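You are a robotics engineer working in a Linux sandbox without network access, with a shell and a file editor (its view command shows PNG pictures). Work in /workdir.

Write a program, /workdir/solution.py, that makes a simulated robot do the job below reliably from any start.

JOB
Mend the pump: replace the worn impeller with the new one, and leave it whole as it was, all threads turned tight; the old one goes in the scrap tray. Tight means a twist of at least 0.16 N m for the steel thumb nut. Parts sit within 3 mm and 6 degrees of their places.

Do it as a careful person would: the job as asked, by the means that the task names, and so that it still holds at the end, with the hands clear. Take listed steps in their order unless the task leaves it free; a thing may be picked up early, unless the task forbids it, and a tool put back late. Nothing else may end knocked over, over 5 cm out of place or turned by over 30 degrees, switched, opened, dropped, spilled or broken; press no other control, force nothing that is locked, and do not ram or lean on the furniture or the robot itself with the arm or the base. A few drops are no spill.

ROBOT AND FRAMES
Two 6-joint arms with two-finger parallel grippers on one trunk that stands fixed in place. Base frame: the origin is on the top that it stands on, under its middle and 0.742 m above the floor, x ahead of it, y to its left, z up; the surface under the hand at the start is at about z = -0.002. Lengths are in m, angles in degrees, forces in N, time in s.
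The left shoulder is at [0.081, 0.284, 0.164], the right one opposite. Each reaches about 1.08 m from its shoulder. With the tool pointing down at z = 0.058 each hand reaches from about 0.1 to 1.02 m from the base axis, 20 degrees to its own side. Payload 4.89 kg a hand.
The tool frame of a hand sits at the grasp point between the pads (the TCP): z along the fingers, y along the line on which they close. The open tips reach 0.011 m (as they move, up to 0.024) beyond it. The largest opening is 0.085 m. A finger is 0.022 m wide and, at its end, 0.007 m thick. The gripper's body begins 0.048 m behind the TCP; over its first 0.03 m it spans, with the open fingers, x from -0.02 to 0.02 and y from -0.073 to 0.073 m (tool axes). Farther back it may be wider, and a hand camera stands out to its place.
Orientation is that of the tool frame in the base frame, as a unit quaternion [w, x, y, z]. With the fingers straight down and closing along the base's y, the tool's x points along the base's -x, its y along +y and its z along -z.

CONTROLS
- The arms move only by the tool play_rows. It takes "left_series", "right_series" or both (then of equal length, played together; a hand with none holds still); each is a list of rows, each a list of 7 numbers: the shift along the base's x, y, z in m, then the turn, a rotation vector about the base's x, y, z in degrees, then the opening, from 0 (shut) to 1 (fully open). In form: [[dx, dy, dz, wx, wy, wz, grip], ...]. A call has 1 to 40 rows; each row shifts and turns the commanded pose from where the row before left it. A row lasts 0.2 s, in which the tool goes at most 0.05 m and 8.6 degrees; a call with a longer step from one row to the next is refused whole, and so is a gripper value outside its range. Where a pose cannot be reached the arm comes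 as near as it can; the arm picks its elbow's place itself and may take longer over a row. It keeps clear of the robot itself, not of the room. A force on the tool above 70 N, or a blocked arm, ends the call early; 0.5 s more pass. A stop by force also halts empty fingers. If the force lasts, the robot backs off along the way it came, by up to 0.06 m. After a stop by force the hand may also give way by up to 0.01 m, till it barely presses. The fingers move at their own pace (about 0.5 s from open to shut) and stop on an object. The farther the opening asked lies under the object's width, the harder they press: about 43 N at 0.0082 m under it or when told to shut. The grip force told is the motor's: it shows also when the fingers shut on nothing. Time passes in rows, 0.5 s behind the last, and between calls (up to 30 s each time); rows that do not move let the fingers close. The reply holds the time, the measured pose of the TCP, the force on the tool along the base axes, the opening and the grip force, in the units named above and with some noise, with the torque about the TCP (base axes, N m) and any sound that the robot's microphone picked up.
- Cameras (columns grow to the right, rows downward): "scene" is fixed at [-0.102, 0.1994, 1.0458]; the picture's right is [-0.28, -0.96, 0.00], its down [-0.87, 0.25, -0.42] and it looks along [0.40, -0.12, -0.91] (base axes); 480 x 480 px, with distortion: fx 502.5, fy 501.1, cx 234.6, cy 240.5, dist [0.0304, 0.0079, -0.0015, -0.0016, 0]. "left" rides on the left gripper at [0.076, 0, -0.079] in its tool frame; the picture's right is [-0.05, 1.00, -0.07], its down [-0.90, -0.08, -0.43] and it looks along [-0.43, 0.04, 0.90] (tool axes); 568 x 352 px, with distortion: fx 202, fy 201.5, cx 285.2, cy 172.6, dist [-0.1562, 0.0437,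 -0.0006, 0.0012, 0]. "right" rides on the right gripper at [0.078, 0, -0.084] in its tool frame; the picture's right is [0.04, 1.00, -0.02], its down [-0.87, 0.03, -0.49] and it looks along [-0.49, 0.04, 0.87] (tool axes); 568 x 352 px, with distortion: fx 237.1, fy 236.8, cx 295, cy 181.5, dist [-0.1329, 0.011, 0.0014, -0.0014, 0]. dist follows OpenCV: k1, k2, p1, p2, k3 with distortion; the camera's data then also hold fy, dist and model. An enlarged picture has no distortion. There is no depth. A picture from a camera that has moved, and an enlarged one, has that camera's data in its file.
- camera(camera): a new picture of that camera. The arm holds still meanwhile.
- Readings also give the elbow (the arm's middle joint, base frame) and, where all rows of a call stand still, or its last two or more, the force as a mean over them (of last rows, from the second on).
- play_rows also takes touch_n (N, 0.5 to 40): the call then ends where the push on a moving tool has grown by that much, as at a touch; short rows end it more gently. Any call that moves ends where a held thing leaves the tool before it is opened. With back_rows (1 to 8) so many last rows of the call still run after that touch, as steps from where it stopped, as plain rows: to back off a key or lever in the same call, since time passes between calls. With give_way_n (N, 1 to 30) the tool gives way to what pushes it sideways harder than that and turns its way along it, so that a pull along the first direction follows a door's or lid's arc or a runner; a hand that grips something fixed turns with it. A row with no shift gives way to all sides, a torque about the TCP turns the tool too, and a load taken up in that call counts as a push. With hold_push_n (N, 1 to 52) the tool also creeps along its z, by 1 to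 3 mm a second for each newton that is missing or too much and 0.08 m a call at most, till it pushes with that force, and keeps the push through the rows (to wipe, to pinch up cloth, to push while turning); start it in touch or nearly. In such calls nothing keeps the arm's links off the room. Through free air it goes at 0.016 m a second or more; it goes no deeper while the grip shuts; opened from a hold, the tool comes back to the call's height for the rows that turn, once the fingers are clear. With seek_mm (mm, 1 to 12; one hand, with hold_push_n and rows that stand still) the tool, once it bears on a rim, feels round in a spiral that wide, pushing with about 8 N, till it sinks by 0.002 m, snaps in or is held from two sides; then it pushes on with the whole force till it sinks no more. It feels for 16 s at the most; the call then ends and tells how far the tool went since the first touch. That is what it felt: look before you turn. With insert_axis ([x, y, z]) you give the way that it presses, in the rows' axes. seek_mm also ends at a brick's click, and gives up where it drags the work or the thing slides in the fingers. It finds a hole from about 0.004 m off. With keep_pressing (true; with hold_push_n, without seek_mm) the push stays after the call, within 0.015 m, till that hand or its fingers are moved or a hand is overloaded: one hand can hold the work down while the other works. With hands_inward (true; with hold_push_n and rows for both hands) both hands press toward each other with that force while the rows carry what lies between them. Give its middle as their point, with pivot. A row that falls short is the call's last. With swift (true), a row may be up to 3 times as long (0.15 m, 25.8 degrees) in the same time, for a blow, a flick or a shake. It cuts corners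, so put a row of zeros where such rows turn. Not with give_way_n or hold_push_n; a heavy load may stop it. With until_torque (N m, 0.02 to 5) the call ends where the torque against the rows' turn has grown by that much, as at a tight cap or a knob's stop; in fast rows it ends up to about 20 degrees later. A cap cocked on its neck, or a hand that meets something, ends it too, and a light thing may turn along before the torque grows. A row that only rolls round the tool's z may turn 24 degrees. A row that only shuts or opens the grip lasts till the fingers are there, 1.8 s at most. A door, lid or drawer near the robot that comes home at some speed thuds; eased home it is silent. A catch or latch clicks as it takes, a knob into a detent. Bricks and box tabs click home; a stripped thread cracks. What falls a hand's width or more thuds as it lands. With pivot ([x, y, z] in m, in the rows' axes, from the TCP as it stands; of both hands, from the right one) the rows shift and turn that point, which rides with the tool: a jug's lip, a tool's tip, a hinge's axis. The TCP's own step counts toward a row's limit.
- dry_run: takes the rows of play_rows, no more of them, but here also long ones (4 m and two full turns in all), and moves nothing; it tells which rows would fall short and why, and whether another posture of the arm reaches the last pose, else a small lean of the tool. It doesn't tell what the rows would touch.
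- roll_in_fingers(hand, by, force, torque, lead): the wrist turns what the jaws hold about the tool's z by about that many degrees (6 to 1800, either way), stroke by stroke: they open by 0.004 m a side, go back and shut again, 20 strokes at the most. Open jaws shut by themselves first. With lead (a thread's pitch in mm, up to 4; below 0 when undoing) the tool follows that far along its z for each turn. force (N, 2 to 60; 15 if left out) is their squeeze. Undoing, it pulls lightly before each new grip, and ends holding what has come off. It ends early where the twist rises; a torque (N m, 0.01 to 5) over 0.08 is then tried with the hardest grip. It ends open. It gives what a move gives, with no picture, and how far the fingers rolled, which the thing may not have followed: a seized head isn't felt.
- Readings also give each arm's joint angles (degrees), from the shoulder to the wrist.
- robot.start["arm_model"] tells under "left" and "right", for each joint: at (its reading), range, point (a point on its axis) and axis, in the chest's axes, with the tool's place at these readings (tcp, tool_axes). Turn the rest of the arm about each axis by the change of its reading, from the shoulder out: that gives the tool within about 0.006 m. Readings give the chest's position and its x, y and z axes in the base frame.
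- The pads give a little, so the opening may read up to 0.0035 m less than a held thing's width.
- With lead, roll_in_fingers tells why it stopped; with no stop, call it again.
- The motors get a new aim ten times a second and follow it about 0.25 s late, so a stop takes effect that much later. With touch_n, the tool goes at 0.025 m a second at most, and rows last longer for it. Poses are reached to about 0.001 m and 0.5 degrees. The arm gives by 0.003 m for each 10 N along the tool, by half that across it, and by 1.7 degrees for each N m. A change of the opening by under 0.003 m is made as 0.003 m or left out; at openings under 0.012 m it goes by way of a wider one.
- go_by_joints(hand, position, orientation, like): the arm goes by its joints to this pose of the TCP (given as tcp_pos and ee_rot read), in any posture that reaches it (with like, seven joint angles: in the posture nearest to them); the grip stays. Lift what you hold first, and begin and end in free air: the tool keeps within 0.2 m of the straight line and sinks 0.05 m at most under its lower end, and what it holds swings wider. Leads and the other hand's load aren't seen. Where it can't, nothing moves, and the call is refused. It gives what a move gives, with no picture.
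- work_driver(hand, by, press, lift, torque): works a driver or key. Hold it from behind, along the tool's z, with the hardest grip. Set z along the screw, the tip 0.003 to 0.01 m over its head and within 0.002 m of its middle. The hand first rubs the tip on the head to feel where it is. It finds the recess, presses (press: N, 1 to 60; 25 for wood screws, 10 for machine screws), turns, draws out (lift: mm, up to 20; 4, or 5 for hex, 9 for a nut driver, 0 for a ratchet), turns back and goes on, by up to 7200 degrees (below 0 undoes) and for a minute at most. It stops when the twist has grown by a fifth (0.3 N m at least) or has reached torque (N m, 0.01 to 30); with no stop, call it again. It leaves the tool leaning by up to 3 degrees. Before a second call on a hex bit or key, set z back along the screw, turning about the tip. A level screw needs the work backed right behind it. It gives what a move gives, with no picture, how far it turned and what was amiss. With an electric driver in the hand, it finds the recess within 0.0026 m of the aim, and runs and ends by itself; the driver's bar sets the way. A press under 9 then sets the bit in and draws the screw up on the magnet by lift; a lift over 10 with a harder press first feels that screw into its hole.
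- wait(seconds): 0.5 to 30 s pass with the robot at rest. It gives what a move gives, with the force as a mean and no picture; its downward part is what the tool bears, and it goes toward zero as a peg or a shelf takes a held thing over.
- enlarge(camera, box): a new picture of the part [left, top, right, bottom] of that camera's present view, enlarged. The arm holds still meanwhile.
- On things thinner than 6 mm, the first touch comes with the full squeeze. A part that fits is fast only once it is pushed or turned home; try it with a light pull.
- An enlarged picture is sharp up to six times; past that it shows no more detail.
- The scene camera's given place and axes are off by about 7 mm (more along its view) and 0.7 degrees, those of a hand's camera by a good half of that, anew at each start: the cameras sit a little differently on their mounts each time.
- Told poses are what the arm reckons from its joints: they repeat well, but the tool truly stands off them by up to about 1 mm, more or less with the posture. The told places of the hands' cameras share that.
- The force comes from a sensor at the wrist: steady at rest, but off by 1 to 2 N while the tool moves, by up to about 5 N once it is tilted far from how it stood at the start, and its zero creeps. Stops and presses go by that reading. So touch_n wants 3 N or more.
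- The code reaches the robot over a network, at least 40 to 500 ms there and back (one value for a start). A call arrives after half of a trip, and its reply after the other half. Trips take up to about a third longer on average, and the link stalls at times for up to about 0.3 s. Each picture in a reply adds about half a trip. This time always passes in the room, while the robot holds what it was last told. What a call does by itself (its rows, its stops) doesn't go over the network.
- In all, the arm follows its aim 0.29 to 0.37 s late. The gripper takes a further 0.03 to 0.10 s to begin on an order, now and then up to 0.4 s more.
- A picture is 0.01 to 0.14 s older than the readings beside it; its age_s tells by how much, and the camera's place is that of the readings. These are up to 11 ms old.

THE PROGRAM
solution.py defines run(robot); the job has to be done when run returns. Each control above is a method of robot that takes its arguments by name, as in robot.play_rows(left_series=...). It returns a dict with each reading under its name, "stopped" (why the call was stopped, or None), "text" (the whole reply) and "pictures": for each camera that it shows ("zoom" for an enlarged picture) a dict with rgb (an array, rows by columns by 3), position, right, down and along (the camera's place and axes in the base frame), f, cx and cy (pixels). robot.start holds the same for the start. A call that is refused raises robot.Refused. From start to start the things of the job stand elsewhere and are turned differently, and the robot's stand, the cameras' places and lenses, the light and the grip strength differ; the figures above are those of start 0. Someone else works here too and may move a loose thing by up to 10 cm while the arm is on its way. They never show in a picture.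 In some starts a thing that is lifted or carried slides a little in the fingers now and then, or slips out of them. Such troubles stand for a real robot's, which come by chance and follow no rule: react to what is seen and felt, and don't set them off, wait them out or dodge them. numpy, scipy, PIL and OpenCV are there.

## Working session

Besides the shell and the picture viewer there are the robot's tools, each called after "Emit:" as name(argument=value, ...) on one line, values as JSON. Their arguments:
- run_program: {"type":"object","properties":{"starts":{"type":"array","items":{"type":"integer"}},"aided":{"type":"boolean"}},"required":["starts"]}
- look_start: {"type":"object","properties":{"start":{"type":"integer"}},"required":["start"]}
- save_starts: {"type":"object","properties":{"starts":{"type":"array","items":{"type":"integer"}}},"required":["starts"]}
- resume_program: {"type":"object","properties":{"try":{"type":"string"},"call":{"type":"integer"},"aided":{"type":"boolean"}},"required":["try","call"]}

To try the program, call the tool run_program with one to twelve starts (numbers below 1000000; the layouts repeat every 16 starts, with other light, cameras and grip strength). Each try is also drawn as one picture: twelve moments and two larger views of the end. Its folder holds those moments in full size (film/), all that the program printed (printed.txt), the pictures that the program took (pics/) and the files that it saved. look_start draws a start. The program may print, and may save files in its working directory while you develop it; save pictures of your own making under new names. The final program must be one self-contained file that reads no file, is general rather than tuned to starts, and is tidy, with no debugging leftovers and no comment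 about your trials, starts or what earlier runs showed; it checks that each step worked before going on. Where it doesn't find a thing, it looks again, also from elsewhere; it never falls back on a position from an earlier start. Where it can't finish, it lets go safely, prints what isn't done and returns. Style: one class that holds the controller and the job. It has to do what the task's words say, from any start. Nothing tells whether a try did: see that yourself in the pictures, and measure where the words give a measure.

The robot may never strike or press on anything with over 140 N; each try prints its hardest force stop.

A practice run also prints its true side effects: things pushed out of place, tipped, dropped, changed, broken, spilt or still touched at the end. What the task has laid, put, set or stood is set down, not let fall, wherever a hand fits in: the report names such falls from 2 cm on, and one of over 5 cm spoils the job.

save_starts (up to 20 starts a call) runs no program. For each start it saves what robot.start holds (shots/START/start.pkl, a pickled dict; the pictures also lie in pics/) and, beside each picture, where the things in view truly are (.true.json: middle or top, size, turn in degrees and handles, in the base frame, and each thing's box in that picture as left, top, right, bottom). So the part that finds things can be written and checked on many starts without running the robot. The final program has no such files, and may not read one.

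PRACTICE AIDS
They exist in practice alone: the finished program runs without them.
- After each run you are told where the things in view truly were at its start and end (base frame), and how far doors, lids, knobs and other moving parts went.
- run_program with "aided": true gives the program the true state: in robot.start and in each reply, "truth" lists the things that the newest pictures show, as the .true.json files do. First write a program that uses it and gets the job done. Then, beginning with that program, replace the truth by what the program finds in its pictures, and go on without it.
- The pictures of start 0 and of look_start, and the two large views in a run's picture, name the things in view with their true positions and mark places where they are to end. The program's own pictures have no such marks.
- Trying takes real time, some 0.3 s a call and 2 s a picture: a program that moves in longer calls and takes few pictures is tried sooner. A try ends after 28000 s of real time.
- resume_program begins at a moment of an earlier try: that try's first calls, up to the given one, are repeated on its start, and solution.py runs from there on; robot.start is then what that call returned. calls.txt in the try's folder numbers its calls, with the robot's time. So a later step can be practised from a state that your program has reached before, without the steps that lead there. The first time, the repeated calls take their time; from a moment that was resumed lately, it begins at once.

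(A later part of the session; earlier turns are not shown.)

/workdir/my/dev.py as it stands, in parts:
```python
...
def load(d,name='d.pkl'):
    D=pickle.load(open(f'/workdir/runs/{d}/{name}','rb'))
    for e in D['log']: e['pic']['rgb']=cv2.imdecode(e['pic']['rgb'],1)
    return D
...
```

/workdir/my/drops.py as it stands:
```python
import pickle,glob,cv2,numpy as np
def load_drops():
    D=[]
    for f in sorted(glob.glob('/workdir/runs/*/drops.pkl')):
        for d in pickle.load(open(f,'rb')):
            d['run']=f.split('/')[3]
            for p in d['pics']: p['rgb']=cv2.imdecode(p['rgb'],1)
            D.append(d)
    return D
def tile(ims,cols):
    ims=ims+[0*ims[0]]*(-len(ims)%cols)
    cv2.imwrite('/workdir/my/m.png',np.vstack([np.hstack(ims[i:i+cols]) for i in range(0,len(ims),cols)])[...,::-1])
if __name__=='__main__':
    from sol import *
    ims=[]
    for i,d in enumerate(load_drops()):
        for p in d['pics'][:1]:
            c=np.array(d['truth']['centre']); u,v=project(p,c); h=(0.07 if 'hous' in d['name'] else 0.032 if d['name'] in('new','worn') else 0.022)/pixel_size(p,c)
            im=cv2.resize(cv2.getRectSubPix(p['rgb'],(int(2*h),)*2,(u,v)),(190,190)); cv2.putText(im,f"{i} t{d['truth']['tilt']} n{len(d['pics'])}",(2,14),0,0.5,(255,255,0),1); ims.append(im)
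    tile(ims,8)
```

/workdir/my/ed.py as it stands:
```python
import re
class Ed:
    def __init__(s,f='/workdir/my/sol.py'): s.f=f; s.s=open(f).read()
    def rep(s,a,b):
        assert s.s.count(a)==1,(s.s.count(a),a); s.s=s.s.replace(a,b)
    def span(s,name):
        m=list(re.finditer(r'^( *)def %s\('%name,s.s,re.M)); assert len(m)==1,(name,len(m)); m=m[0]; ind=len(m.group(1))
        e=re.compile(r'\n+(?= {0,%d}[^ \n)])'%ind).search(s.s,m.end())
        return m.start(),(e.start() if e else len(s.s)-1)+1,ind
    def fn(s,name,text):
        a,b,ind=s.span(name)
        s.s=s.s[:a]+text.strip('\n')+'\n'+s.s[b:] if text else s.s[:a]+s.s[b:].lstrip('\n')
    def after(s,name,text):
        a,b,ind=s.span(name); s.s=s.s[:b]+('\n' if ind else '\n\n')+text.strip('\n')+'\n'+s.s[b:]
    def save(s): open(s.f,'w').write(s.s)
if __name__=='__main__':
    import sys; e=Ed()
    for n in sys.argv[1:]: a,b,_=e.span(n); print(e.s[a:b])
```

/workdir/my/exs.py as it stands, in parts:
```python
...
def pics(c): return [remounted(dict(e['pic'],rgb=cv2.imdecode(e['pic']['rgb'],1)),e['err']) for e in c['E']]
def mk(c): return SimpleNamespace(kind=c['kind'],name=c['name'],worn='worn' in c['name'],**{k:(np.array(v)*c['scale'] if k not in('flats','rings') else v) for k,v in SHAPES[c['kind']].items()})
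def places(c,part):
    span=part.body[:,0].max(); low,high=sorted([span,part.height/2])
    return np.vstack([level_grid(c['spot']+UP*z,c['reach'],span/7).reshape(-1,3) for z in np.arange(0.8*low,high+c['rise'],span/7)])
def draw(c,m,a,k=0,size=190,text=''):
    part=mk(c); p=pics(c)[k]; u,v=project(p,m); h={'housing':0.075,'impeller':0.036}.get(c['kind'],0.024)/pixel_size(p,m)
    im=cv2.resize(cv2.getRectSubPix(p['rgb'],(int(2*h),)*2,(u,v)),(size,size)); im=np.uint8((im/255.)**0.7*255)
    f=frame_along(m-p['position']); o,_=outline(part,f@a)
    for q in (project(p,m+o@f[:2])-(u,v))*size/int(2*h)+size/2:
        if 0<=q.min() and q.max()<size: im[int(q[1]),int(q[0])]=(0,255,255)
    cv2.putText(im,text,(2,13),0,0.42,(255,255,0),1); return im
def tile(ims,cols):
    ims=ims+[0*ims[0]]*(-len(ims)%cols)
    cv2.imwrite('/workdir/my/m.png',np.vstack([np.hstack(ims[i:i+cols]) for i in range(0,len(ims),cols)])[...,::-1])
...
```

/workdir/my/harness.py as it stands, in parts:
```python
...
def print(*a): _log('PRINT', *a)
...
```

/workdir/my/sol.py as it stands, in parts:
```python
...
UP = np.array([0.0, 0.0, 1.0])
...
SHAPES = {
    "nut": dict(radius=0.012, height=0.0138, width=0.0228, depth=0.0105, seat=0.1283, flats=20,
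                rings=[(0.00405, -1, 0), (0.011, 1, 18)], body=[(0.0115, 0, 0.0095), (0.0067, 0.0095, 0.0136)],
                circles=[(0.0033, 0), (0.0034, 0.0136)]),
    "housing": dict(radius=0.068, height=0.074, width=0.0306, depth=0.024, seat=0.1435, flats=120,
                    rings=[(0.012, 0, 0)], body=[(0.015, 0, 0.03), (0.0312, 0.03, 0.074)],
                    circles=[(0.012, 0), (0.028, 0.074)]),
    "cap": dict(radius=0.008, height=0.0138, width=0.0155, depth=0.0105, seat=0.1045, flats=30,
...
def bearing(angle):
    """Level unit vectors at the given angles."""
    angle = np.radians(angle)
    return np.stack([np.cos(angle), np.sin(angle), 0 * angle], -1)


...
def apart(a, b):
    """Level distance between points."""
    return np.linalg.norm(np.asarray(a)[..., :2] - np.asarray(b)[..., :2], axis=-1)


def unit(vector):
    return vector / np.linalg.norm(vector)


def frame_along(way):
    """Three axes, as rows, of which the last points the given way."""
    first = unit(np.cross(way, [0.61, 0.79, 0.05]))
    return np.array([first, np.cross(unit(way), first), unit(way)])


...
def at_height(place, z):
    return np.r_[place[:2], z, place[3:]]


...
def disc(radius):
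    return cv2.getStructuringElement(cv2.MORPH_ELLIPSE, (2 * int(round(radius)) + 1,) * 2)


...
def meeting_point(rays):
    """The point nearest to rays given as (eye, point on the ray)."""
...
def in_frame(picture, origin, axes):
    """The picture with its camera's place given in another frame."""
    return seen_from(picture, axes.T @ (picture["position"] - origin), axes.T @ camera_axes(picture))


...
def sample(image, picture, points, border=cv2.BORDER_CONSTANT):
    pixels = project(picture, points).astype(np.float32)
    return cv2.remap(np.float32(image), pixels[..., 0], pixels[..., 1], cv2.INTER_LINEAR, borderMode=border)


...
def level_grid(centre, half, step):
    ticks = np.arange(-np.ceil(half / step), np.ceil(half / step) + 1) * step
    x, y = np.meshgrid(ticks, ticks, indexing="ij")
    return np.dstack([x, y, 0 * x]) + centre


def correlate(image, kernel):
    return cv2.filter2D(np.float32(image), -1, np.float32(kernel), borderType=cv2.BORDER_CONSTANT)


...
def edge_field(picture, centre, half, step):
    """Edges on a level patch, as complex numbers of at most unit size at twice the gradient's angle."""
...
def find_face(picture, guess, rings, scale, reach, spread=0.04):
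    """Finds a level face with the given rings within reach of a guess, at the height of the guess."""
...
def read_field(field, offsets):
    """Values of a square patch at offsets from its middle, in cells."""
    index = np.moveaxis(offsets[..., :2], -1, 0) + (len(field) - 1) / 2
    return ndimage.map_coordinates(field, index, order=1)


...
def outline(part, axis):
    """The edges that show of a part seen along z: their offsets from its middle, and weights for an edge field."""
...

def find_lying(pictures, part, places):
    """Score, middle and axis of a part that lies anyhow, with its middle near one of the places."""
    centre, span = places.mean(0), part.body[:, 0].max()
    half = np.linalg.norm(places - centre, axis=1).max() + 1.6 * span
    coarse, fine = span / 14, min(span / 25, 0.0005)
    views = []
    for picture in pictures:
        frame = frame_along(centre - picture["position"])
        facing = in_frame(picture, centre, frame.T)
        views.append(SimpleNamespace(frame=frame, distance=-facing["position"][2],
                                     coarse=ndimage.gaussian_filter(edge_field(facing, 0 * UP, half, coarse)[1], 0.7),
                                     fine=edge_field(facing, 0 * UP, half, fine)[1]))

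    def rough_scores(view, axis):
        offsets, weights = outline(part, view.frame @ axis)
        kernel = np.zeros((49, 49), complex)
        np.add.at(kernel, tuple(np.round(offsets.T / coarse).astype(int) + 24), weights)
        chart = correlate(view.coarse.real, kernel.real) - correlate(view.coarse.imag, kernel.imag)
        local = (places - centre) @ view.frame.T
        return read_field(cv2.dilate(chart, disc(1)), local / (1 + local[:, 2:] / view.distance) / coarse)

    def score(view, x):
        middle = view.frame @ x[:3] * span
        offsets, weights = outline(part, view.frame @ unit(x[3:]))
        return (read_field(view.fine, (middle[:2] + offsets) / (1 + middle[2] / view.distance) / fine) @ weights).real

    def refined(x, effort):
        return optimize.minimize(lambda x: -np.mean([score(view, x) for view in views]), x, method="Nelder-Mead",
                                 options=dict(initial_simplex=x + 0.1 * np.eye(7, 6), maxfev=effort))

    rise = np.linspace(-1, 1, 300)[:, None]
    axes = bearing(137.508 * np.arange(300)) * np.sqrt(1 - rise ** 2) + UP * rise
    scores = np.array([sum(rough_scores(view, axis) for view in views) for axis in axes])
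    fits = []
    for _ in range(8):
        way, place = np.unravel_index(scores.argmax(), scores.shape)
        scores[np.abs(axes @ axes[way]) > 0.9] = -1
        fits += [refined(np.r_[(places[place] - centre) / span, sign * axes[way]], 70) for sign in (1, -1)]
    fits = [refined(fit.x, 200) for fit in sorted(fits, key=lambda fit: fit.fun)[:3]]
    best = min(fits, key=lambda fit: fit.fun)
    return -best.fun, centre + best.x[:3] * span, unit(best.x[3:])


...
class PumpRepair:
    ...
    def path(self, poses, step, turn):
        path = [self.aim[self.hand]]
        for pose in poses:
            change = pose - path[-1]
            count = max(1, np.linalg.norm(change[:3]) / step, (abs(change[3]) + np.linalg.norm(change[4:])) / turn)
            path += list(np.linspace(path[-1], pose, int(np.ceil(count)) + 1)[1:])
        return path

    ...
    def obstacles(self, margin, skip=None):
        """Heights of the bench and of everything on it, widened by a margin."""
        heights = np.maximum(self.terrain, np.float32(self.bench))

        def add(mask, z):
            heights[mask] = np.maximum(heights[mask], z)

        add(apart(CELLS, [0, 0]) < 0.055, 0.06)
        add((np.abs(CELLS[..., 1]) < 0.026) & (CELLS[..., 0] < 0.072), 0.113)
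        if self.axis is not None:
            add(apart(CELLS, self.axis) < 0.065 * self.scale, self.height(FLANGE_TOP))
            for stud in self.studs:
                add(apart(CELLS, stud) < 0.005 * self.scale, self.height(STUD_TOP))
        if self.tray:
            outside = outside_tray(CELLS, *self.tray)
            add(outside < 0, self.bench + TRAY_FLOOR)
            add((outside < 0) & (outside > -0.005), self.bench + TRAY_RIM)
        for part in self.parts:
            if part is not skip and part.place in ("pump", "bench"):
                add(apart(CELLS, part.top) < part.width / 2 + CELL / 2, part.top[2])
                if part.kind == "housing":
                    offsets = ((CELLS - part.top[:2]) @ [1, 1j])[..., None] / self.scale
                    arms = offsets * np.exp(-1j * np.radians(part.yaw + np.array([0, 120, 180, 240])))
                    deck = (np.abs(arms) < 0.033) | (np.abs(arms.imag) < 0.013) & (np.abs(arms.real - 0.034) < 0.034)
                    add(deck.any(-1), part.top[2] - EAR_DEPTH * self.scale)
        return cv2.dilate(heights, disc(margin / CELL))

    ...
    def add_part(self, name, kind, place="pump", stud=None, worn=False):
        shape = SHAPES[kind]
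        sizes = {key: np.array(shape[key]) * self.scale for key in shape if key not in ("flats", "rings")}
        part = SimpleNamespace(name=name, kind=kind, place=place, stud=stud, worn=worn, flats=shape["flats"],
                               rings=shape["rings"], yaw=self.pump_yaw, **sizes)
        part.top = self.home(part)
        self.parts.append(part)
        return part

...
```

View /workdir/my/m.png

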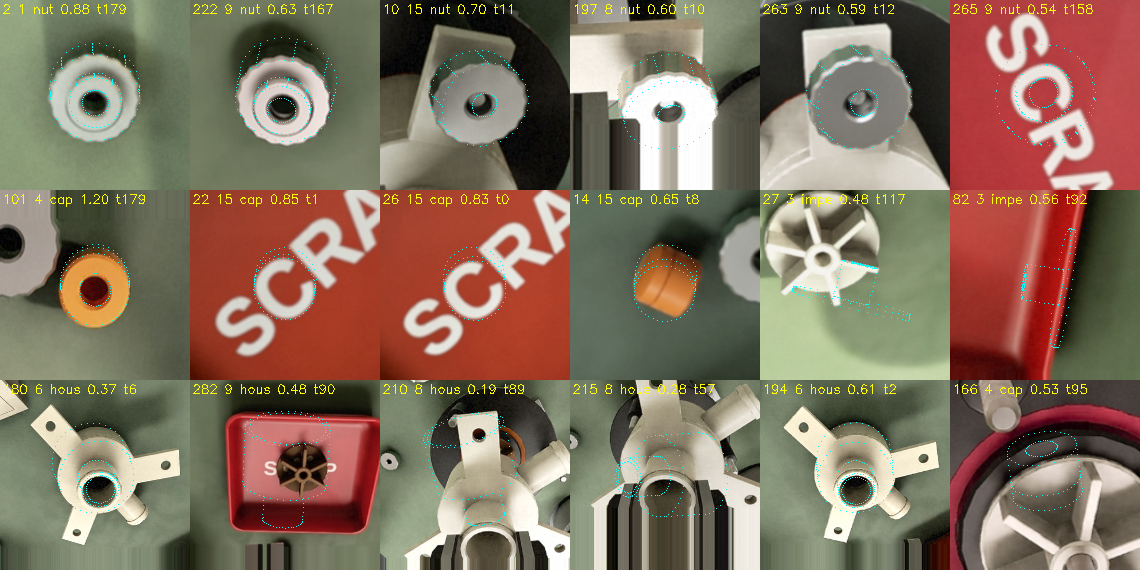

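```bash
cd /workdir && ./hl 024_start4 363 498 200 | tail -8; ./lg 024_start4 380 498 170 | grep "play" | tail -4; ./lg 024_start4 380 498 400 | grep dry | sed -e 's/.*(row [0-9]*: //' -e 's/;.*//' | cut -c1-40 | sort | uniq -c | sort -rn | head -4; echo; ./hl 024_start15 340 396 190 | head -8;  ./lg 024_start15 355 370 400 | grep -c dry; echo; ./hl 024_start8 441 480 150 | head -16; ./hl 024_start8 726 730 260 | head -4
```

```text
480 > ex [0.405 0.119 -0.005], 0.022, 0.008 483 TRUE shaft cap (0.394, 0.121, 0.004) 65.0 90
=> (0.890, [0.393 0.121 0.004], [0.903 -0.429 0.008])
489 > stand_up <shaft cap lost [0.400 0.118 0.004] y149.9>, [0.393 0.121 0.004], [0.903 -0.429 0.008]
492 . play 11 {'touch_n': 5} [0.394 0.122 0.024 154.594] F [0.4, -1.1, 1.3] Tz 0.01 o 0.026 g 0.0 
498 !! stand_up LookupError('the fingers did not close on the shaft cap')
498 PRINT fingers did not close on shaft cap
498 > fit_cap <shaft cap lost [0.400 0.118 0.004] y149.9>, <new impeller pump [0.173 -0.079 0.094] y25.6>
498 > ex [0.400 0.118 -0.005], 0.022, 0.008 
 495 1078.7 . play 1 [0.3938 0.1218 0.024 154.5945] F [-0.2, -0.5, 1.4] Tz 0.01 o 0.0267 g 0.1 
 496 1080.0 . play 3 [0.3938 0.1218 0.024 154.5945] F [-0.1, -0.4, 1.6] Tz 0.01 o 0.0267 g 0.1 
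 497 1081.3 . play 2 [0.3938 0.1217 0.0239 154.5945] F [-0.3, -0.8, 1.3] Tz 0.01 o 0.0 g 34.3 
 498 1082.6 . play 2 [0.3938 0.1217 0.0239 154.5945] F [-0.1, -0.6, 1.4] Tz 0.01 o 0.0267 g 0.1 
     92 the arm would meet the robot's body

340 TRUE shaft cap (0.297, 0.125, 0.004) 180.0 88
348 > ex [0.255 0.372 -0.003], 0.016, 0.008 359 > ex [0.297 0.126 -0.003], 0.016, 0.008 => (0.787, [0.296 0.124 0.004], [0.043 0.999 0.003])
368 > stand_up <shaft cap lost [0.296 0.131 0.004] y1.0>, [0.296 0.124 0.004], [0.043 0.999 0.003]
368 > change_hand 
370 !! stand_up LookupError('the fallen shaft cap is out of reach')
370 PRINT fallen shaft cap is out of reach
370 > remove <shaft cap lost [0.296 0.131 0.004] y1.0>
370 > ex [0.296 0.131 -0.003], 0.022, 0.008 => (0.654, [0.296 0.124 0.007 ], [-0.145 0.017 0.989])
5

441 PRINT SLIP housing [0.186 0.051 0.166]
442 !! draw_up LookupError('the housing slipped out of the fingers')
442 !! pull_off LookupError('the housing slipped out of the fingers')
442 PRINT housing slipped out of fingers
442 > remove <housing lost [0.185 0.051 0.165] y-0.4>
442 > on_seat <housing lost [0.185 0.051 0.165] y-0.4>
445 TRUE pump housing (0.182, 0.057, 0.179) 0.0 0
448 TRUE pump housing (0.192, 0.055, 0.18) -90.0 0
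452 TRUE pump housing (0.148, 0.078, 0.163) 2.0 14
452 < sight False <housing lost [0.185 0.051 0.148] y-0.4>
460 TRUE pump housing (0.148, 0.078, 0.171) 2.0 14
465 < sight False <housing lost [0.185 0.051 0.157] y-0.4>
480 < sight False <housing lost [0.185 0.051 0.166] y-0.4>
480 < on_seat False <housing lost [0.185 0.051 0.166] y-0.4>
480 > survey 
727 > ex [0.657 0.624 -0.001], 0.016, 0.008 730 . play 32 [0.638 0.593 0.438 118.249] F [-3.7, -1.7, -0.9] Tz -0.02 o 0.060 g 0.0 ['stops so far: 1, the hardest at 117 N', 'stopped in row 25: the force on the tool passed its limit at 117 N (the readings are fr
730 !! examine RuntimeError('the arm was stopped on its way (stopped in row 25 (left hand): the force on the tool passed its limit at 117 N (the readings are from after the stop); the commanded pose is now the measured one)')
730 PRINT Stopped, as the arm was stopped on its way (stopped in row 25 (left hand): the force on the tool passed its limit at 117 N (the readings are from after the stop); the commanded pose is now the measured one). Not done: taking off the housing, taking o
730 > withdraw 
```

```bash
cd /workdir/my && cat > t32.py <<'E'
from exs import *
C=pickle.load(open('cases_024.pkl','rb'))
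for i in (27,14,180):
    c=C[i]; part=mk(c); P=pics(c); t=np.array(c['truth']['centre'])
    print(i,[ (p['position']-t).round(3) for p in P])
    print(' all',find_lying(P,part,places(c,part)))
    print(' near',find_lying(P,part,np.vstack([level_grid(t+UP*z,0.003,0.0015).reshape(-1,3) for z in (-.002,0,.002)])))
E
python3 t32.py
```

```text
27 [array([ 0.12 , -0.068,  0.249]), array([ 0.035, -0.132,  0.248])]
 all (np.float64(0.48362476677770294), array([0.009, 0.122, 0.014]), array([ 0.614, -0.646, -0.453]))
 near (np.float64(0.7415065756439296), array([0.022, 0.128, 0.001]), array([ 0.009, -0.001,  1.   ]))
14 [array([0.073, 0.046, 0.252]), array([-0.04 ,  0.078,  0.252]), array([0.003, 0.006, 0.253])]
 all (np.float64(0.6569652535490602), array([0.296, 0.124, 0.007]), array([-0.163,  0.027,  0.986]))
 near (np.float64(0.6443965648134432), array([0.297, 0.124, 0.006]), array([-0.181,  0.079,  0.98 ]))
180 [array([ 0.067, -0.035,  0.214]), array([-0.038, -0.067,  0.214]), array([-0.   ,  0.003,  0.215])]
 all (np.float64(0.3672216525904299), array([ 0.305, -0.078,  0.035]), array([-0.007, -0.061,  0.998]))
 near (np.float64(0.36951397499489363), array([ 0.307, -0.076,  0.031]), array([-0.124, -0.069,  0.99 ]))
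```

```bash
cd /workdir/my && cat > t33.py <<'E'
from exs import *
import sol,inspect
C=pickle.load(open('cases_024.pkl','rb'))
src=inspect.getsource(find_lying).replace("        scores[np.abs(axes @ axes[way]) > 0.9] = -1","        print(round(scores.max()/len(views),2),axes[way],places[place],end=' -> ')\n        scores[np.abs(axes @ axes[way]) > 0.9] = -1").replace("for sign in (1, -1)]\n","for sign in (1, -1)]\n        print([round(-f.fun,2) for f in fits[-2:]])\n").replace("    best = min(","    print('true',[-refined(np.r_[(T-centre)/span,s*A],200).fun for s in (1,-1)])\n    best = min(")
exec(src)
for i,A in ((27,UP),(14,np.array([0,1.,0]))):
    c=C[i]; part=mk(c); P=pics(c); T=np.array(c['truth']['centre'])
    print(find_lying(P,part,places(c,part)))
c=C[14]; T=np.array(c['truth']['centre'])
tile([draw(c,T,np.array([0,1.,0]),k) for k in range(3)]+[draw(C[j],C[j]['middle'],C[j]['axis'],k) for j in (13,102,176) for k in range(3)],6)
E
python3 t33.py | sed 's/np.float64//g'
```

```text
0.45 [-0.275  0.232  0.933] [ 0.021  0.113 -0.001] -> [(0.39), (0.26)]
0.41 [ 0.788 -0.573  0.224] [ 0.034  0.119 -0.001] -> [(0.45), (0.25)]
0.41 [ 0.528 -0.735 -0.425] [0.008 0.123 0.012] -> [(0.47), (0.33)]
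0.35 [ 0.453 -0.352  0.819] [ 0.027  0.123 -0.001] -> [(0.29), (0.26)]
0.35 [ 0.87  -0.435 -0.231] [ 0.034  0.119 -0.001] -> [(0.33), (0.3)]
0.34 [0.184 0.076 0.98 ] [0.018 0.113 0.002] -> [(0.3), (0.19)]
0.34 [-0.454 -0.209  0.866] [ 0.034  0.119 -0.001] -> [(0.29), (0.23)]
0.33 [-0.8   -0.132  0.585] [ 0.011  0.119 -0.001] -> [(0.27), (0.2)]
true [(0.7405821250478111), (0.44314059216738944)]
((0.48362476677770294), array([0.009, 0.122, 0.014]), array([ 0.614, -0.646, -0.453]))
0.72 [-0.153  0.056  0.987] [0.297 0.124 0.006] -> [(0.65), (0.5)]
0.63 [0.376 0.015 0.926] [0.296 0.124 0.004] -> [(0.58), (0.49)]
0.6 [-0.581 -0.047  0.813] [0.298 0.124 0.006] -> [(0.63), (0.44)]
0.58 [ 0.914 -0.029 -0.405] [0.297 0.124 0.007] -> [(0.52), (0.48)]
0.55 [-0.102 -0.452  0.886] [0.296 0.125 0.006] -> [(0.53), (0.5)]
0.54 [-0.987 -0.061 -0.151] [0.297 0.124 0.007] -> [(0.49), (0.42)]
0.53 [ 0.003 -0.651 -0.759] [0.297 0.123 0.004] -> [(0.52), (0.6)]
0.52 [ 0.067  0.996 -0.05 ] [0.297 0.124 0.005] -> [(0.63), (0.37)]
true [(0.6145443004407894), (0.36985282175464906)]
((0.6569652535490602), array([0.296, 0.124, 0.007]), array([-0.163,  0.027,  0.986]))
```

View /workdir/my/m.png

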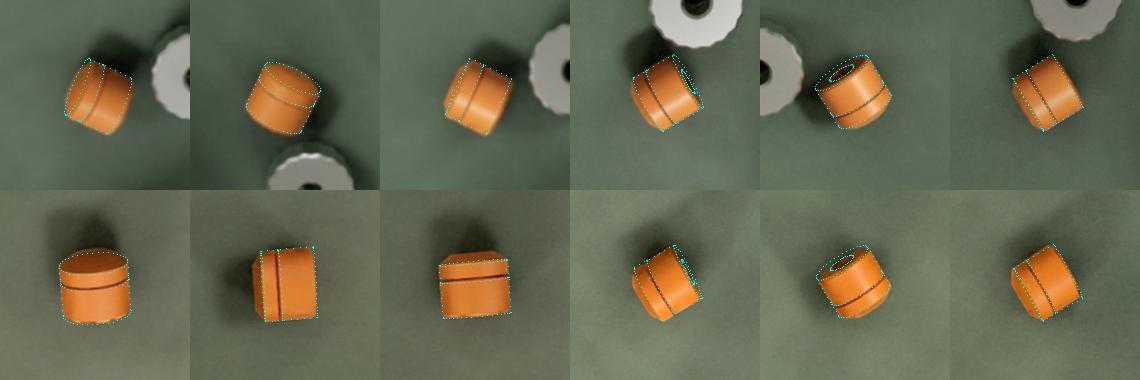

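```bash
cd /workdir/my && cat > bench.py <<'E'
from exs import *
import drops,inspect,sol,os
from multiprocessing import Pool
cv2.setNumThreads(1)
C=pickle.load(open('cases_024.pkl','rb'))
for i in (2,222,101): C[i]['truth']=dict(centre=C[i]['middle'],tilt=180)
C[222]['spot']=np.array([0.314,0.09,-0.008]); C[222]['truth']['centre']=np.array([0.314,0.093,0.0]); C[101]['spot'][:2]=0.26,-0.175
POS=[c for i,c in enumerate(C) if c['truth'] and i not in (210,211,215,285,286,288,289,1,6,7,100,195,221,271)]
rng=np.random.default_rng(0)
NEG=[C[i] for i in sorted(set([265,242,268,258,238,251,22,26,24,166,150,130,28,95,82,60,50,282,193,182])|set(rng.choice([i for i,c in enumerate(C) if not c['truth'] and i not in (10,197,263,199)],16)))]
for d in drops.load_drops():
    if len(d['pics'])>1:
        g=d['guess']; onp=g[2]>0.05 and 'hous' not in d['name']
        POS.append(dict(kind={'new':'impeller','worn':'impeller'}.get(d['name'],d['name']),name=d['name'],scale=d['scale'],P=d['pics'][:3],truth=d['truth'],spot=at_height(g,d['bench']+0.072*d['scale']*onp),reach=0.016,rise=0.03 if onp else 0.008,run=d['run']))
import exs
_p=exs.pics
def pics(c): return c['P'] if 'P' in c else _p(c)
exs.pics=pics
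if len(sys.argv)>1 and os.path.exists(sys.argv[1]): exec(open(sys.argv[1]).read())
def one(a):
    c=(POS+NEG)[a]; part=mk(c); t=time.time(); return (*find_lying(pics(c),part,places(c,part)),time.time()-t)
if __name__=='__main__':
    with Pool(2) as P: R=P.map(one,range(len(POS)+len(NEG)),1)
    pickle.dump(R,open('bench.pkl','wb'))
    for kind in SHAPES:
        o=[]
        for i,(c,(s,m,a,t)) in enumerate(zip(POS,R)):
            if c['kind']==kind:
                bad=abs(np.degrees(np.arccos(a[2]))-c['truth']['tilt'])>15 or np.linalg.norm(m-c['truth']['centre'])>0.007
                o.append((s,f"{s:.2f}/t{c['truth']['tilt']}"+(f'!!#{i}' if bad else '')))
        print(kind,'POS',*[x[1] for x in sorted(o)])
        print('   NEG',*[f'{s:.2f}#{i}' for s,i in sorted([(r[0],i) for i,(c,r) in enumerate(zip(NEG,R[len(POS):])) if c['kind']==kind])[::-1][:9]])
    print('time',np.mean([r[3] for r in R]).round(1),max(r[3] for r in R))
E
cat > v1.py <<'E'
src=inspect.getsource(find_lying)
src=src.replace("fine=edge_field(facing, 0 * UP, half, fine)[1]))","fine=hp(edge_field(facing, 0 * UP, half, fine)[1])))")
src=src.replace("    fits = []\n","    fits = [refined(np.r_[(places[scores[way].argmax()] - centre) / span, axes[way]], 70) for way in (0, -1)]\n")
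def hp(f): return f-0.8*ndimage.gaussian_filter(f,3.5)
exec(src)
E
export OMP_NUM_THREADS=1 OPENBLAS_NUM_THREADS=1; time python3 bench.py v1.py
```

```text
nut POS 0.36/t90 0.38/t90 0.42/t90 0.44/t40 0.46/t180 0.47/t90 0.47/t161 0.48/t0 0.49/t0 0.49/t0 0.50/t0 0.50/t0 0.51/t0 0.51/t0 0.51/t0 0.52/t0 0.52/t180 0.52/t0 0.52/t90 0.53/t0 0.53/t0 0.54/t0 0.54/t0
   NEG 0.38#24 0.34#28 0.34#25 0.31#29 0.29#30 0.29#31 0.27#23 0.25#27 0.20#26
housing POS 0.13/t0 0.20/t0!!#27 0.21/t0!!#19 0.21/t0!!#20 0.22/t0 0.24/t0
   NEG 0.15#21 0.14#33 0.13#20 0.10#32
cap POS 0.40/t88 0.45/t88 0.46/t87 0.48/t88 0.54/t0 0.56/t90 0.60/t85 0.65/t180 0.66/t180 0.66/t180
   NEG 0.44#3 0.42#2 0.40#1 0.27#17 0.21#15 0.21#0 0.21#18 0.20#13 0.20#16
impeller POS 0.25/t0!!#9 0.41/t13 0.54/t0 0.55/t11 0.57/t11 0.60/t0 0.61/t0 0.63/t0 0.63/t0 0.63/t0 0.65/t0 0.65/t0
   NEG 0.22#4 0.22#8 0.22#12 0.21#5 0.21#7 0.20#10 0.19#9 0.19#6 0.19#11
time 5.1 9.441182136535645
real	3m40.700s
user	7m11.918s
sys	0m0.938s
```

```bash
cd /workdir/my && cat > t34.py <<'E'
from bench import *
# radial/height profile of ring scores for upright housings
H=[c for c in C if c['kind']=='housing' and c['truth'] and c['truth']['tilt']==0]
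R=np.arange(0.010,0.040,0.0004); Z=np.arange(-0.002,0.080,0.001); M=np.zeros((len(Z),len(R))); n=0
for c in H:
    P=pics(c); s=c['scale']; g=np.array(c['truth']['centre'])+UP*0.037*s
    top=meeting_point([find_face(p,g,SHAPES['housing']['rings'],s,0.008).ray for p in P])
    for p in P:
        if apart(p['position'],top)<0.05: continue
        n+=1
        for i,z in enumerate(Z):
            _,f=edge_field(p,top-UP*z*s,0.043*s,0.0005); f=f-0.8*ndimage.gaussian_filter(f,3.5); a=np.arange(0,360,3.)
            M[i]+=(read_field(f,bearing(a)[None]*R[:,None,None]*s/0.0005)*np.exp(-2j*np.radians(a))).real.mean(1)
M/=n; pk=(M==ndimage.maximum_filter(M,(7,5)))&(M>0.08)
for i,j in zip(*np.nonzero(pk)): print('z %.3f r %.4f %.2f'%(Z[i],R[j],M[i,j]))
tile([draw(c,np.array(c['truth']['centre']),UP,k,size=380) for c in H[1:2] for k in range(3)],3)
E
python3 t34.py
```

```text
z -0.001 r 0.0120 0.46
z 0.001 r 0.0156 0.32
z 0.005 r 0.0208 0.12
z 0.007 r 0.0104 0.27
z 0.007 r 0.0152 0.26
z 0.009 r 0.0228 0.12
z 0.012 r 0.0124 0.19
z 0.013 r 0.0172 0.16
z 0.019 r 0.0200 0.15
z 0.023 r 0.0104 0.23
z 0.023 r 0.0164 0.18
z 0.027 r 0.0184 0.13
z 0.030 r 0.0328 0.35
z 0.031 r 0.0132 0.14
z 0.037 r 0.0156 0.14
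z 0.042 r 0.0312 0.08
z 0.050 r 0.0340 0.10
z 0.066 r 0.0336 0.14
z 0.073 r 0.0332 0.13
```

View /workdir/my/m.png

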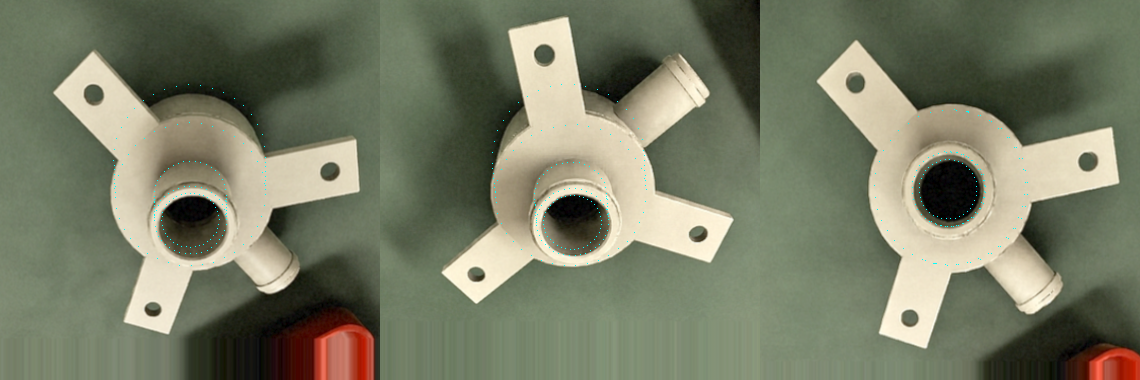

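```bash
cd /workdir/my && cat > e32.py <<'E'
from ed import *
e=Ed()
e.rep("body=[(0.015, 0, 0.03), (0.0312, 0.03, 0.074)]","body=[(0.0155, 0, 0.03), (0.033, 0.03, 0.074)]")
e.rep("(0.028, 0.074)","(0.03, 0.074)")
e.rep("deck = (np.abs(arms) < 0.033) | (np.abs(arms.imag) < 0.013)","deck = (np.abs(arms) < 0.034) | (np.abs(arms.imag) < 0.013)")
e.fn('find_lying','''
def find_lying(pictures, part, places):
    """Score, middle and axis of a part that lies anyhow, with its middle near one of the places."""
    centre = places.mean(0)
    half = np.linalg.norm(places - centre, axis=1).max() + 1.6 * part.span
    coarse, fine = min(part.span / 14, 0.001), min(part.span / 25, 0.0005)
    margin = int(np.hypot(part.span, part.height / 2) / coarse) + 2

    def sharp_edges(picture, step):
        field = edge_field(picture, 0 * UP, half, step)[1]
        return field - 0.8 * ndimage.gaussian_filter(field, 3.5)

    def rough_scores(view, axis):
        offsets, weights = outline(part, view.frame @ axis)
        kernel = np.zeros((2 * margin + 1,) * 2, complex)
        np.add.at(kernel, tuple(np.round(offsets.T / coarse).astype(int) + margin), weights)
        chart = correlate(view.coarse.real, kernel.real) - correlate(view.coarse.imag, kernel.imag)
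        return read_field(cv2.dilate(chart, disc(1)), view.places)

    def score(view, x):
        middle = view.frame @ x[:3] * part.span
        offsets, weights = outline(part, view.frame @ unit(x[3:]))
        return (read_field(view.fine, (middle[:2] + offsets) / (1 + middle[2] / view.distance) / fine) @ weights).real

    def refined(x, effort):
        fit = optimize.minimize(lambda x: -np.mean([score(view, x) for view in views]), x, method="Nelder-Mead",
                                options=dict(initial_simplex=x + 0.1 * np.eye(7, 6), maxfev=effort))
        middle = centre + fit.x[:3] * part.span
        allowed = np.linalg.norm(places - middle, axis=1).min() < 0.004
        likeness = np.median([colour_share(picture, part, middle) for picture in pictures])
        return SimpleNamespace(x=fit.x, score=-fit.fun * allowed * likeness, middle=middle, axis=unit(fit.x[3:]))

    views = []
    for picture in pictures:
        frame = frame_along(centre - picture["position"])
        facing, local = in_frame(picture, centre, frame.T), (places - centre) @ frame.T
        distance = -facing["position"][2]
        views.append(SimpleNamespace(frame=frame, distance=distance, fine=sharp_edges(facing, fine),
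                                     coarse=ndimage.gaussian_filter(sharp_edges(facing, coarse), 0.7),
                                     places=local / (1 + local[:, 2:] / distance) / coarse))
    rise = np.linspace(-1, 1, 300)[:, None]
    axes = bearing(137.508 * np.arange(300)) * np.sqrt(1 - rise ** 2) + UP * rise
    scores = (sum(rough_scores(view, axis) for view in views) for axis in axes)
    merits, spots = map(np.array, zip(*((row.max(), (places[row.argmax()] - centre) / part.span) for row in scores)))
    fits = [refined(np.r_[spots[way], axes[way]], 70) for way in (0, -1)]
    for _ in range(8):
        way = merits.argmax()
        merits[np.abs(axes @ axes[way]) > 0.9] = -1
        fits += [refined(np.r_[spots[way], sign * axes[way]], 70) for sign in (1, -1)]
    fits.sort(key=lambda fit: fit.score)
    return max((refined(fit.x, 200) for fit in fits[-3:]), key=lambda fit: fit.score)
''')
e.after('outline','''
def colour_share(picture, part, middle):
    """How much of a part's middle has a colour that it may have: not the tray's red, and orange for the cap."""
    patch = level_grid(middle, 0.55 * part.span, part.span / 12)
    red, green, blue = np.log(sample(picture["rgb"], picture, patch) + 6).T
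    return np.mean((red + blue < 2 * green + 0.35) & (red > blue + 0.7 if part.kind == "cap" else red < blue + 1.4))
''')
e.rep('''                               rings=shape["rings"], yaw=self.pump_yaw, **sizes)''','''                               rings=shape["rings"], yaw=self.pump_yaw, span=sizes["body"][:, 0].max(), **sizes)''')
e.save()
E
python3 e32.py && python3 - <<'E'
s=open('exs.py').read()
s=s.replace("worn='worn' in c['name'],","worn='worn' in c['name'],span=max(b[0] for b in SHAPES[c['kind']]['body'])*c['scale'],")
open('exs.py','w').write(s)
s=open('bench.py').read()
s=s.replace("return (*find_lying(pics(c),part,places(c,part)),time.time()-t)","f=find_lying(pics(c),part,places(c,part)); return (f.score,f.middle,f.axis,time.time()-t)")
open('bench.py','w').write(s)
E
export OMP_NUM_THREADS=1 OPENBLAS_NUM_THREADS=1; time python3 bench.py
```

```text
nut POS 0.36/t90 0.38/t90 0.42/t90 0.44/t40 0.45/t161 0.47/t90 0.47/t180 0.48/t0 0.49/t0 0.49/t0 0.50/t0 0.50/t0 0.51/t0 0.51/t0 0.51/t0 0.52/t0 0.52/t0 0.52/t180 0.53/t90 0.53/t0 0.53/t0 0.54/t0 0.54/t0
   NEG 0.38#24 0.25#27 0.19#29 0.12#28 0.10#25 0.09#31 0.08#30 0.08#22 0.08#26
housing POS 0.18/t0 0.25/t0 0.27/t0 0.28/t0 0.28/t0 0.30/t0
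   NEG 0.16#21 0.11#32 0.10#20 0.07#33
cap POS 0.40/t88 0.44/t180 0.44/t90 0.45/t180 0.45/t88 0.46/t180 0.46/t87 0.48/t88 0.54/t0 0.60/t85
   NEG 0.20#15 0.12#0 0.01#14 0.00#16 0.00#18 0.00#13 0.00#17 0.00#19 0.00#3
impeller POS 0.47/t11 0.50/t11 0.52/t0 0.54/t0 0.57/t13 0.58/t0 0.60/t0 0.61/t0 0.63/t0 0.63/t0 0.65/t0 0.65/t0
   NEG 0.28#12 0.24#4 0.22#11 0.21#7 0.21#5 0.07#6 0.06#10 0.06#8 0.05#9
time 6.1 9.299235820770264
real	4m20.296s
user	8m7.897s
sys	0m1.139s
```

```bash
cd /workdir/my && python3 - <<'E'
from bench import *
R=pickle.load(open('bench.pkl','rb'))[len(POS):]
tile([draw(NEG[i],R[i][1],R[i][2],k,text=f"{i} {NEG[i]['run'][9:]} {R[i][0]:.2f}") for i,k in ((24,0),(24,1),(27,0),(12,0),(21,0),(15,0))],6)
print(R[24],NEG[24]['n'],NEG[24]['spot'])
E
cd ..; ./hl 024_start9 135 760 150 | grep -v "> ex.*=> (0.[0-4]\|> ex [^=]*$\|sight False\|survey\|play" | head -40; ./hl 024_start9 1000 1040 220 | tail -12;  ./hl 024_start6 745 752 330 | tail -6
```

```text
(np.float64(0.37949712053436535), array([0.15 , 0.08 , 0.127]), array([-0.039,  0.109,  0.993]), 7.2575602531433105) 466 [0.139 0.052 0.067]
135 !! set_down LookupError('the first nut slipped out of the fingers')
135 !! put_aside LookupError('the first nut slipped out of the fingers')
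135 PRINT first nut slipped out of fingers
135 > remove <first nut lost [0.315 0.061 0.062] y3.2>
135 > ex [0.315 0.061 -0.008], 0.022, 0.008 => (0.633, [0.314 0.092 0.006], [0.145 -0.162 -0.976 ])
145 > stand_up <first nut lost [0.315 0.091 -0.000] y3.2>, [0.314 0.092 0.006], [0.145 -0.162 -0.976 ]
157 > set_down [0.285 0.138 0.019 270. -55. 0. ], bench
162 < stand_up <first nut lost [0.285 0.121 0.006 ] y269.7>
=> (0.652, [0.288 0.115 0.003 ], [-0.020 -0.999 -0.015])
172 > stand_up <first nut lost [0.288 0.108 0.002] y269.7>, [0.288 0.115 0.003 ], [-0.020 -0.999 -0.015]
181 > set_down [0.285 0.135 0.019 270. -55. 0. ], bench
186 < stand_up <first nut lost [0.285 0.120 0.006 ] y270.5>
=> (0.801, [0.287 0.128 -0.001], [0.001 -0.003 1. ])
202 < sight True <first nut lost [0.287 0.127 0.007] y270.5>
202 < remove <first nut bench [0.287 0.127 0.007] y270.5>
202 > remove <second nut pump [0.149 0.079 0.127] y3.2>
203 > unscrew <second nut pump [0.149 0.079 0.127] y3.2>
209 . roll 0 {'by': -1800, 'force': 30, 'torque': 0.8, 'lead': -0.8} [0.149 0.079 0.141 397.920] F [1.3, -0.9, 1.1] Tz 0.02 o 0.036 g 0.1 ['fingers ro
212 . roll 0 {'by': -1800, 'force': 30, 'torque': 0.8, 'lead': -0.8} [0.149 0.079 0.143 396.978] F [1.0, -0.1, 0.7] Tz 0.02 o 0.036 g 0.0 ['fingers ro
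215 . roll 0 {'by': -1800, 'force': 30, 'torque': 0.8, 'lead': -0.8} [0.149 0.079 0.148 397.812] F [0.8, -0.4, 0.3] Tz 0.01 o 0.024 g 37.4 ['fingers r
216 TRUE nut (0.149, 0.079, 0.131) -118.0 0
217 < unscrew <second nut hand [0.149 0.079 0.135] y3.2>
218 > set_down [0.258 0.195 0.021 360. 0. 0. ], bench
219 PRINT SLIP second nut [0.176 0.108 0.173]
220 !! set_down LookupError('the second nut slipped out of the fingers')
220 !! put_aside LookupError('the second nut slipped out of the fingers')
220 PRINT second nut slipped out of fingers
220 > remove <second nut lost [0.176 0.107 0.173 ] y3.2>
223 TRUE nut (0.155, -0.022, 0.121) 69.0 0
=> (0.486, [0.177 0.098 -0.001], [-0.066 0.997 0.005])
414 > change_hand 
416 !! stand_up LookupError('the fallen second nut is out of reach')
416 PRINT fallen second nut is out of reach
416 > remove <second nut lost [0.177 0.105 -0.001] y3.2>
466 > ex [0.138 0.052 0.067], 0.024, 0.046 => (0.518, [0.151 0.077 0.127], [-0.155 0.344 0.925])
497 > ex [0.221 -0.140 -0.005], 0.028, 0.008 => (0.540, [0.233 -0.167 -0.010], [-0.324 -0.269 -0.906])
531 > ex [0.264 -0.170 -0.005], 0.028, 0.008 => (0.512, [0.232 -0.167 -0.010], [-0.305 -0.479 -0.822])
577 > change_hand 
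579 !! stand_up LookupError('the fallen second nut is out of reach')
579 PRINT fallen second nut is out of reach
1010 < scrap <worn impeller tray [0.227 -0.177 0.012] y-5.3>
1010 > fit_impeller <new impeller bench [0.193 0.150 0.008] y58.5>
1016 < sight True <new impeller bench [0.192 0.150 0.008] y58.5>
1016 > pick_up <new impeller bench [0.192 0.150 0.008] y58.5>, None
1019 . play 11 {'touch_n': 5} [0.192 0.149 0.017 268.703] F [0.1, -1.1, -0.3] Tz -0.04 o 0.056 g 0.1 
1023 !! pick_up LookupError('the fingers did not close on the new impeller')
1023 PRINT fingers did not close on new impeller
1023 > fit_impeller <new impeller bench [0.192 0.150 0.008] y58.5>
1026 TRUE new impeller (0.202, 0.208, 0.001) -66.0 0
1035 !! sight LookupError('the arm cannot reach a pose that the job needs')
1035 PRINT arm cannot reach a pose that job needs
1035 > fit_impeller <new impeller bench [0.192 0.150 0.008] y58.5>
745 > stand_up <housing lost [0.292 -0.095 0.057] y7.2>, [0.288 -0.086 0.024], [0.120 -0.256 0.959]
748 . play 8 {'touch_n': 5} [0.290 -0.092 0.061 295.066] F [0.1, -0.5, 2.8] Tz 0.01 o 0.038 g 0.2 
752 !! stand_up LookupError('the arm cannot reach a pose that the job needs')
752 PRINT arm cannot reach a pose that job needs
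752 > fit_housing <housing lost [0.292 -0.095 0.057] y7.2>
752 > ex [0.292 -0.095 -0.004], 0.022, 0.008 
```

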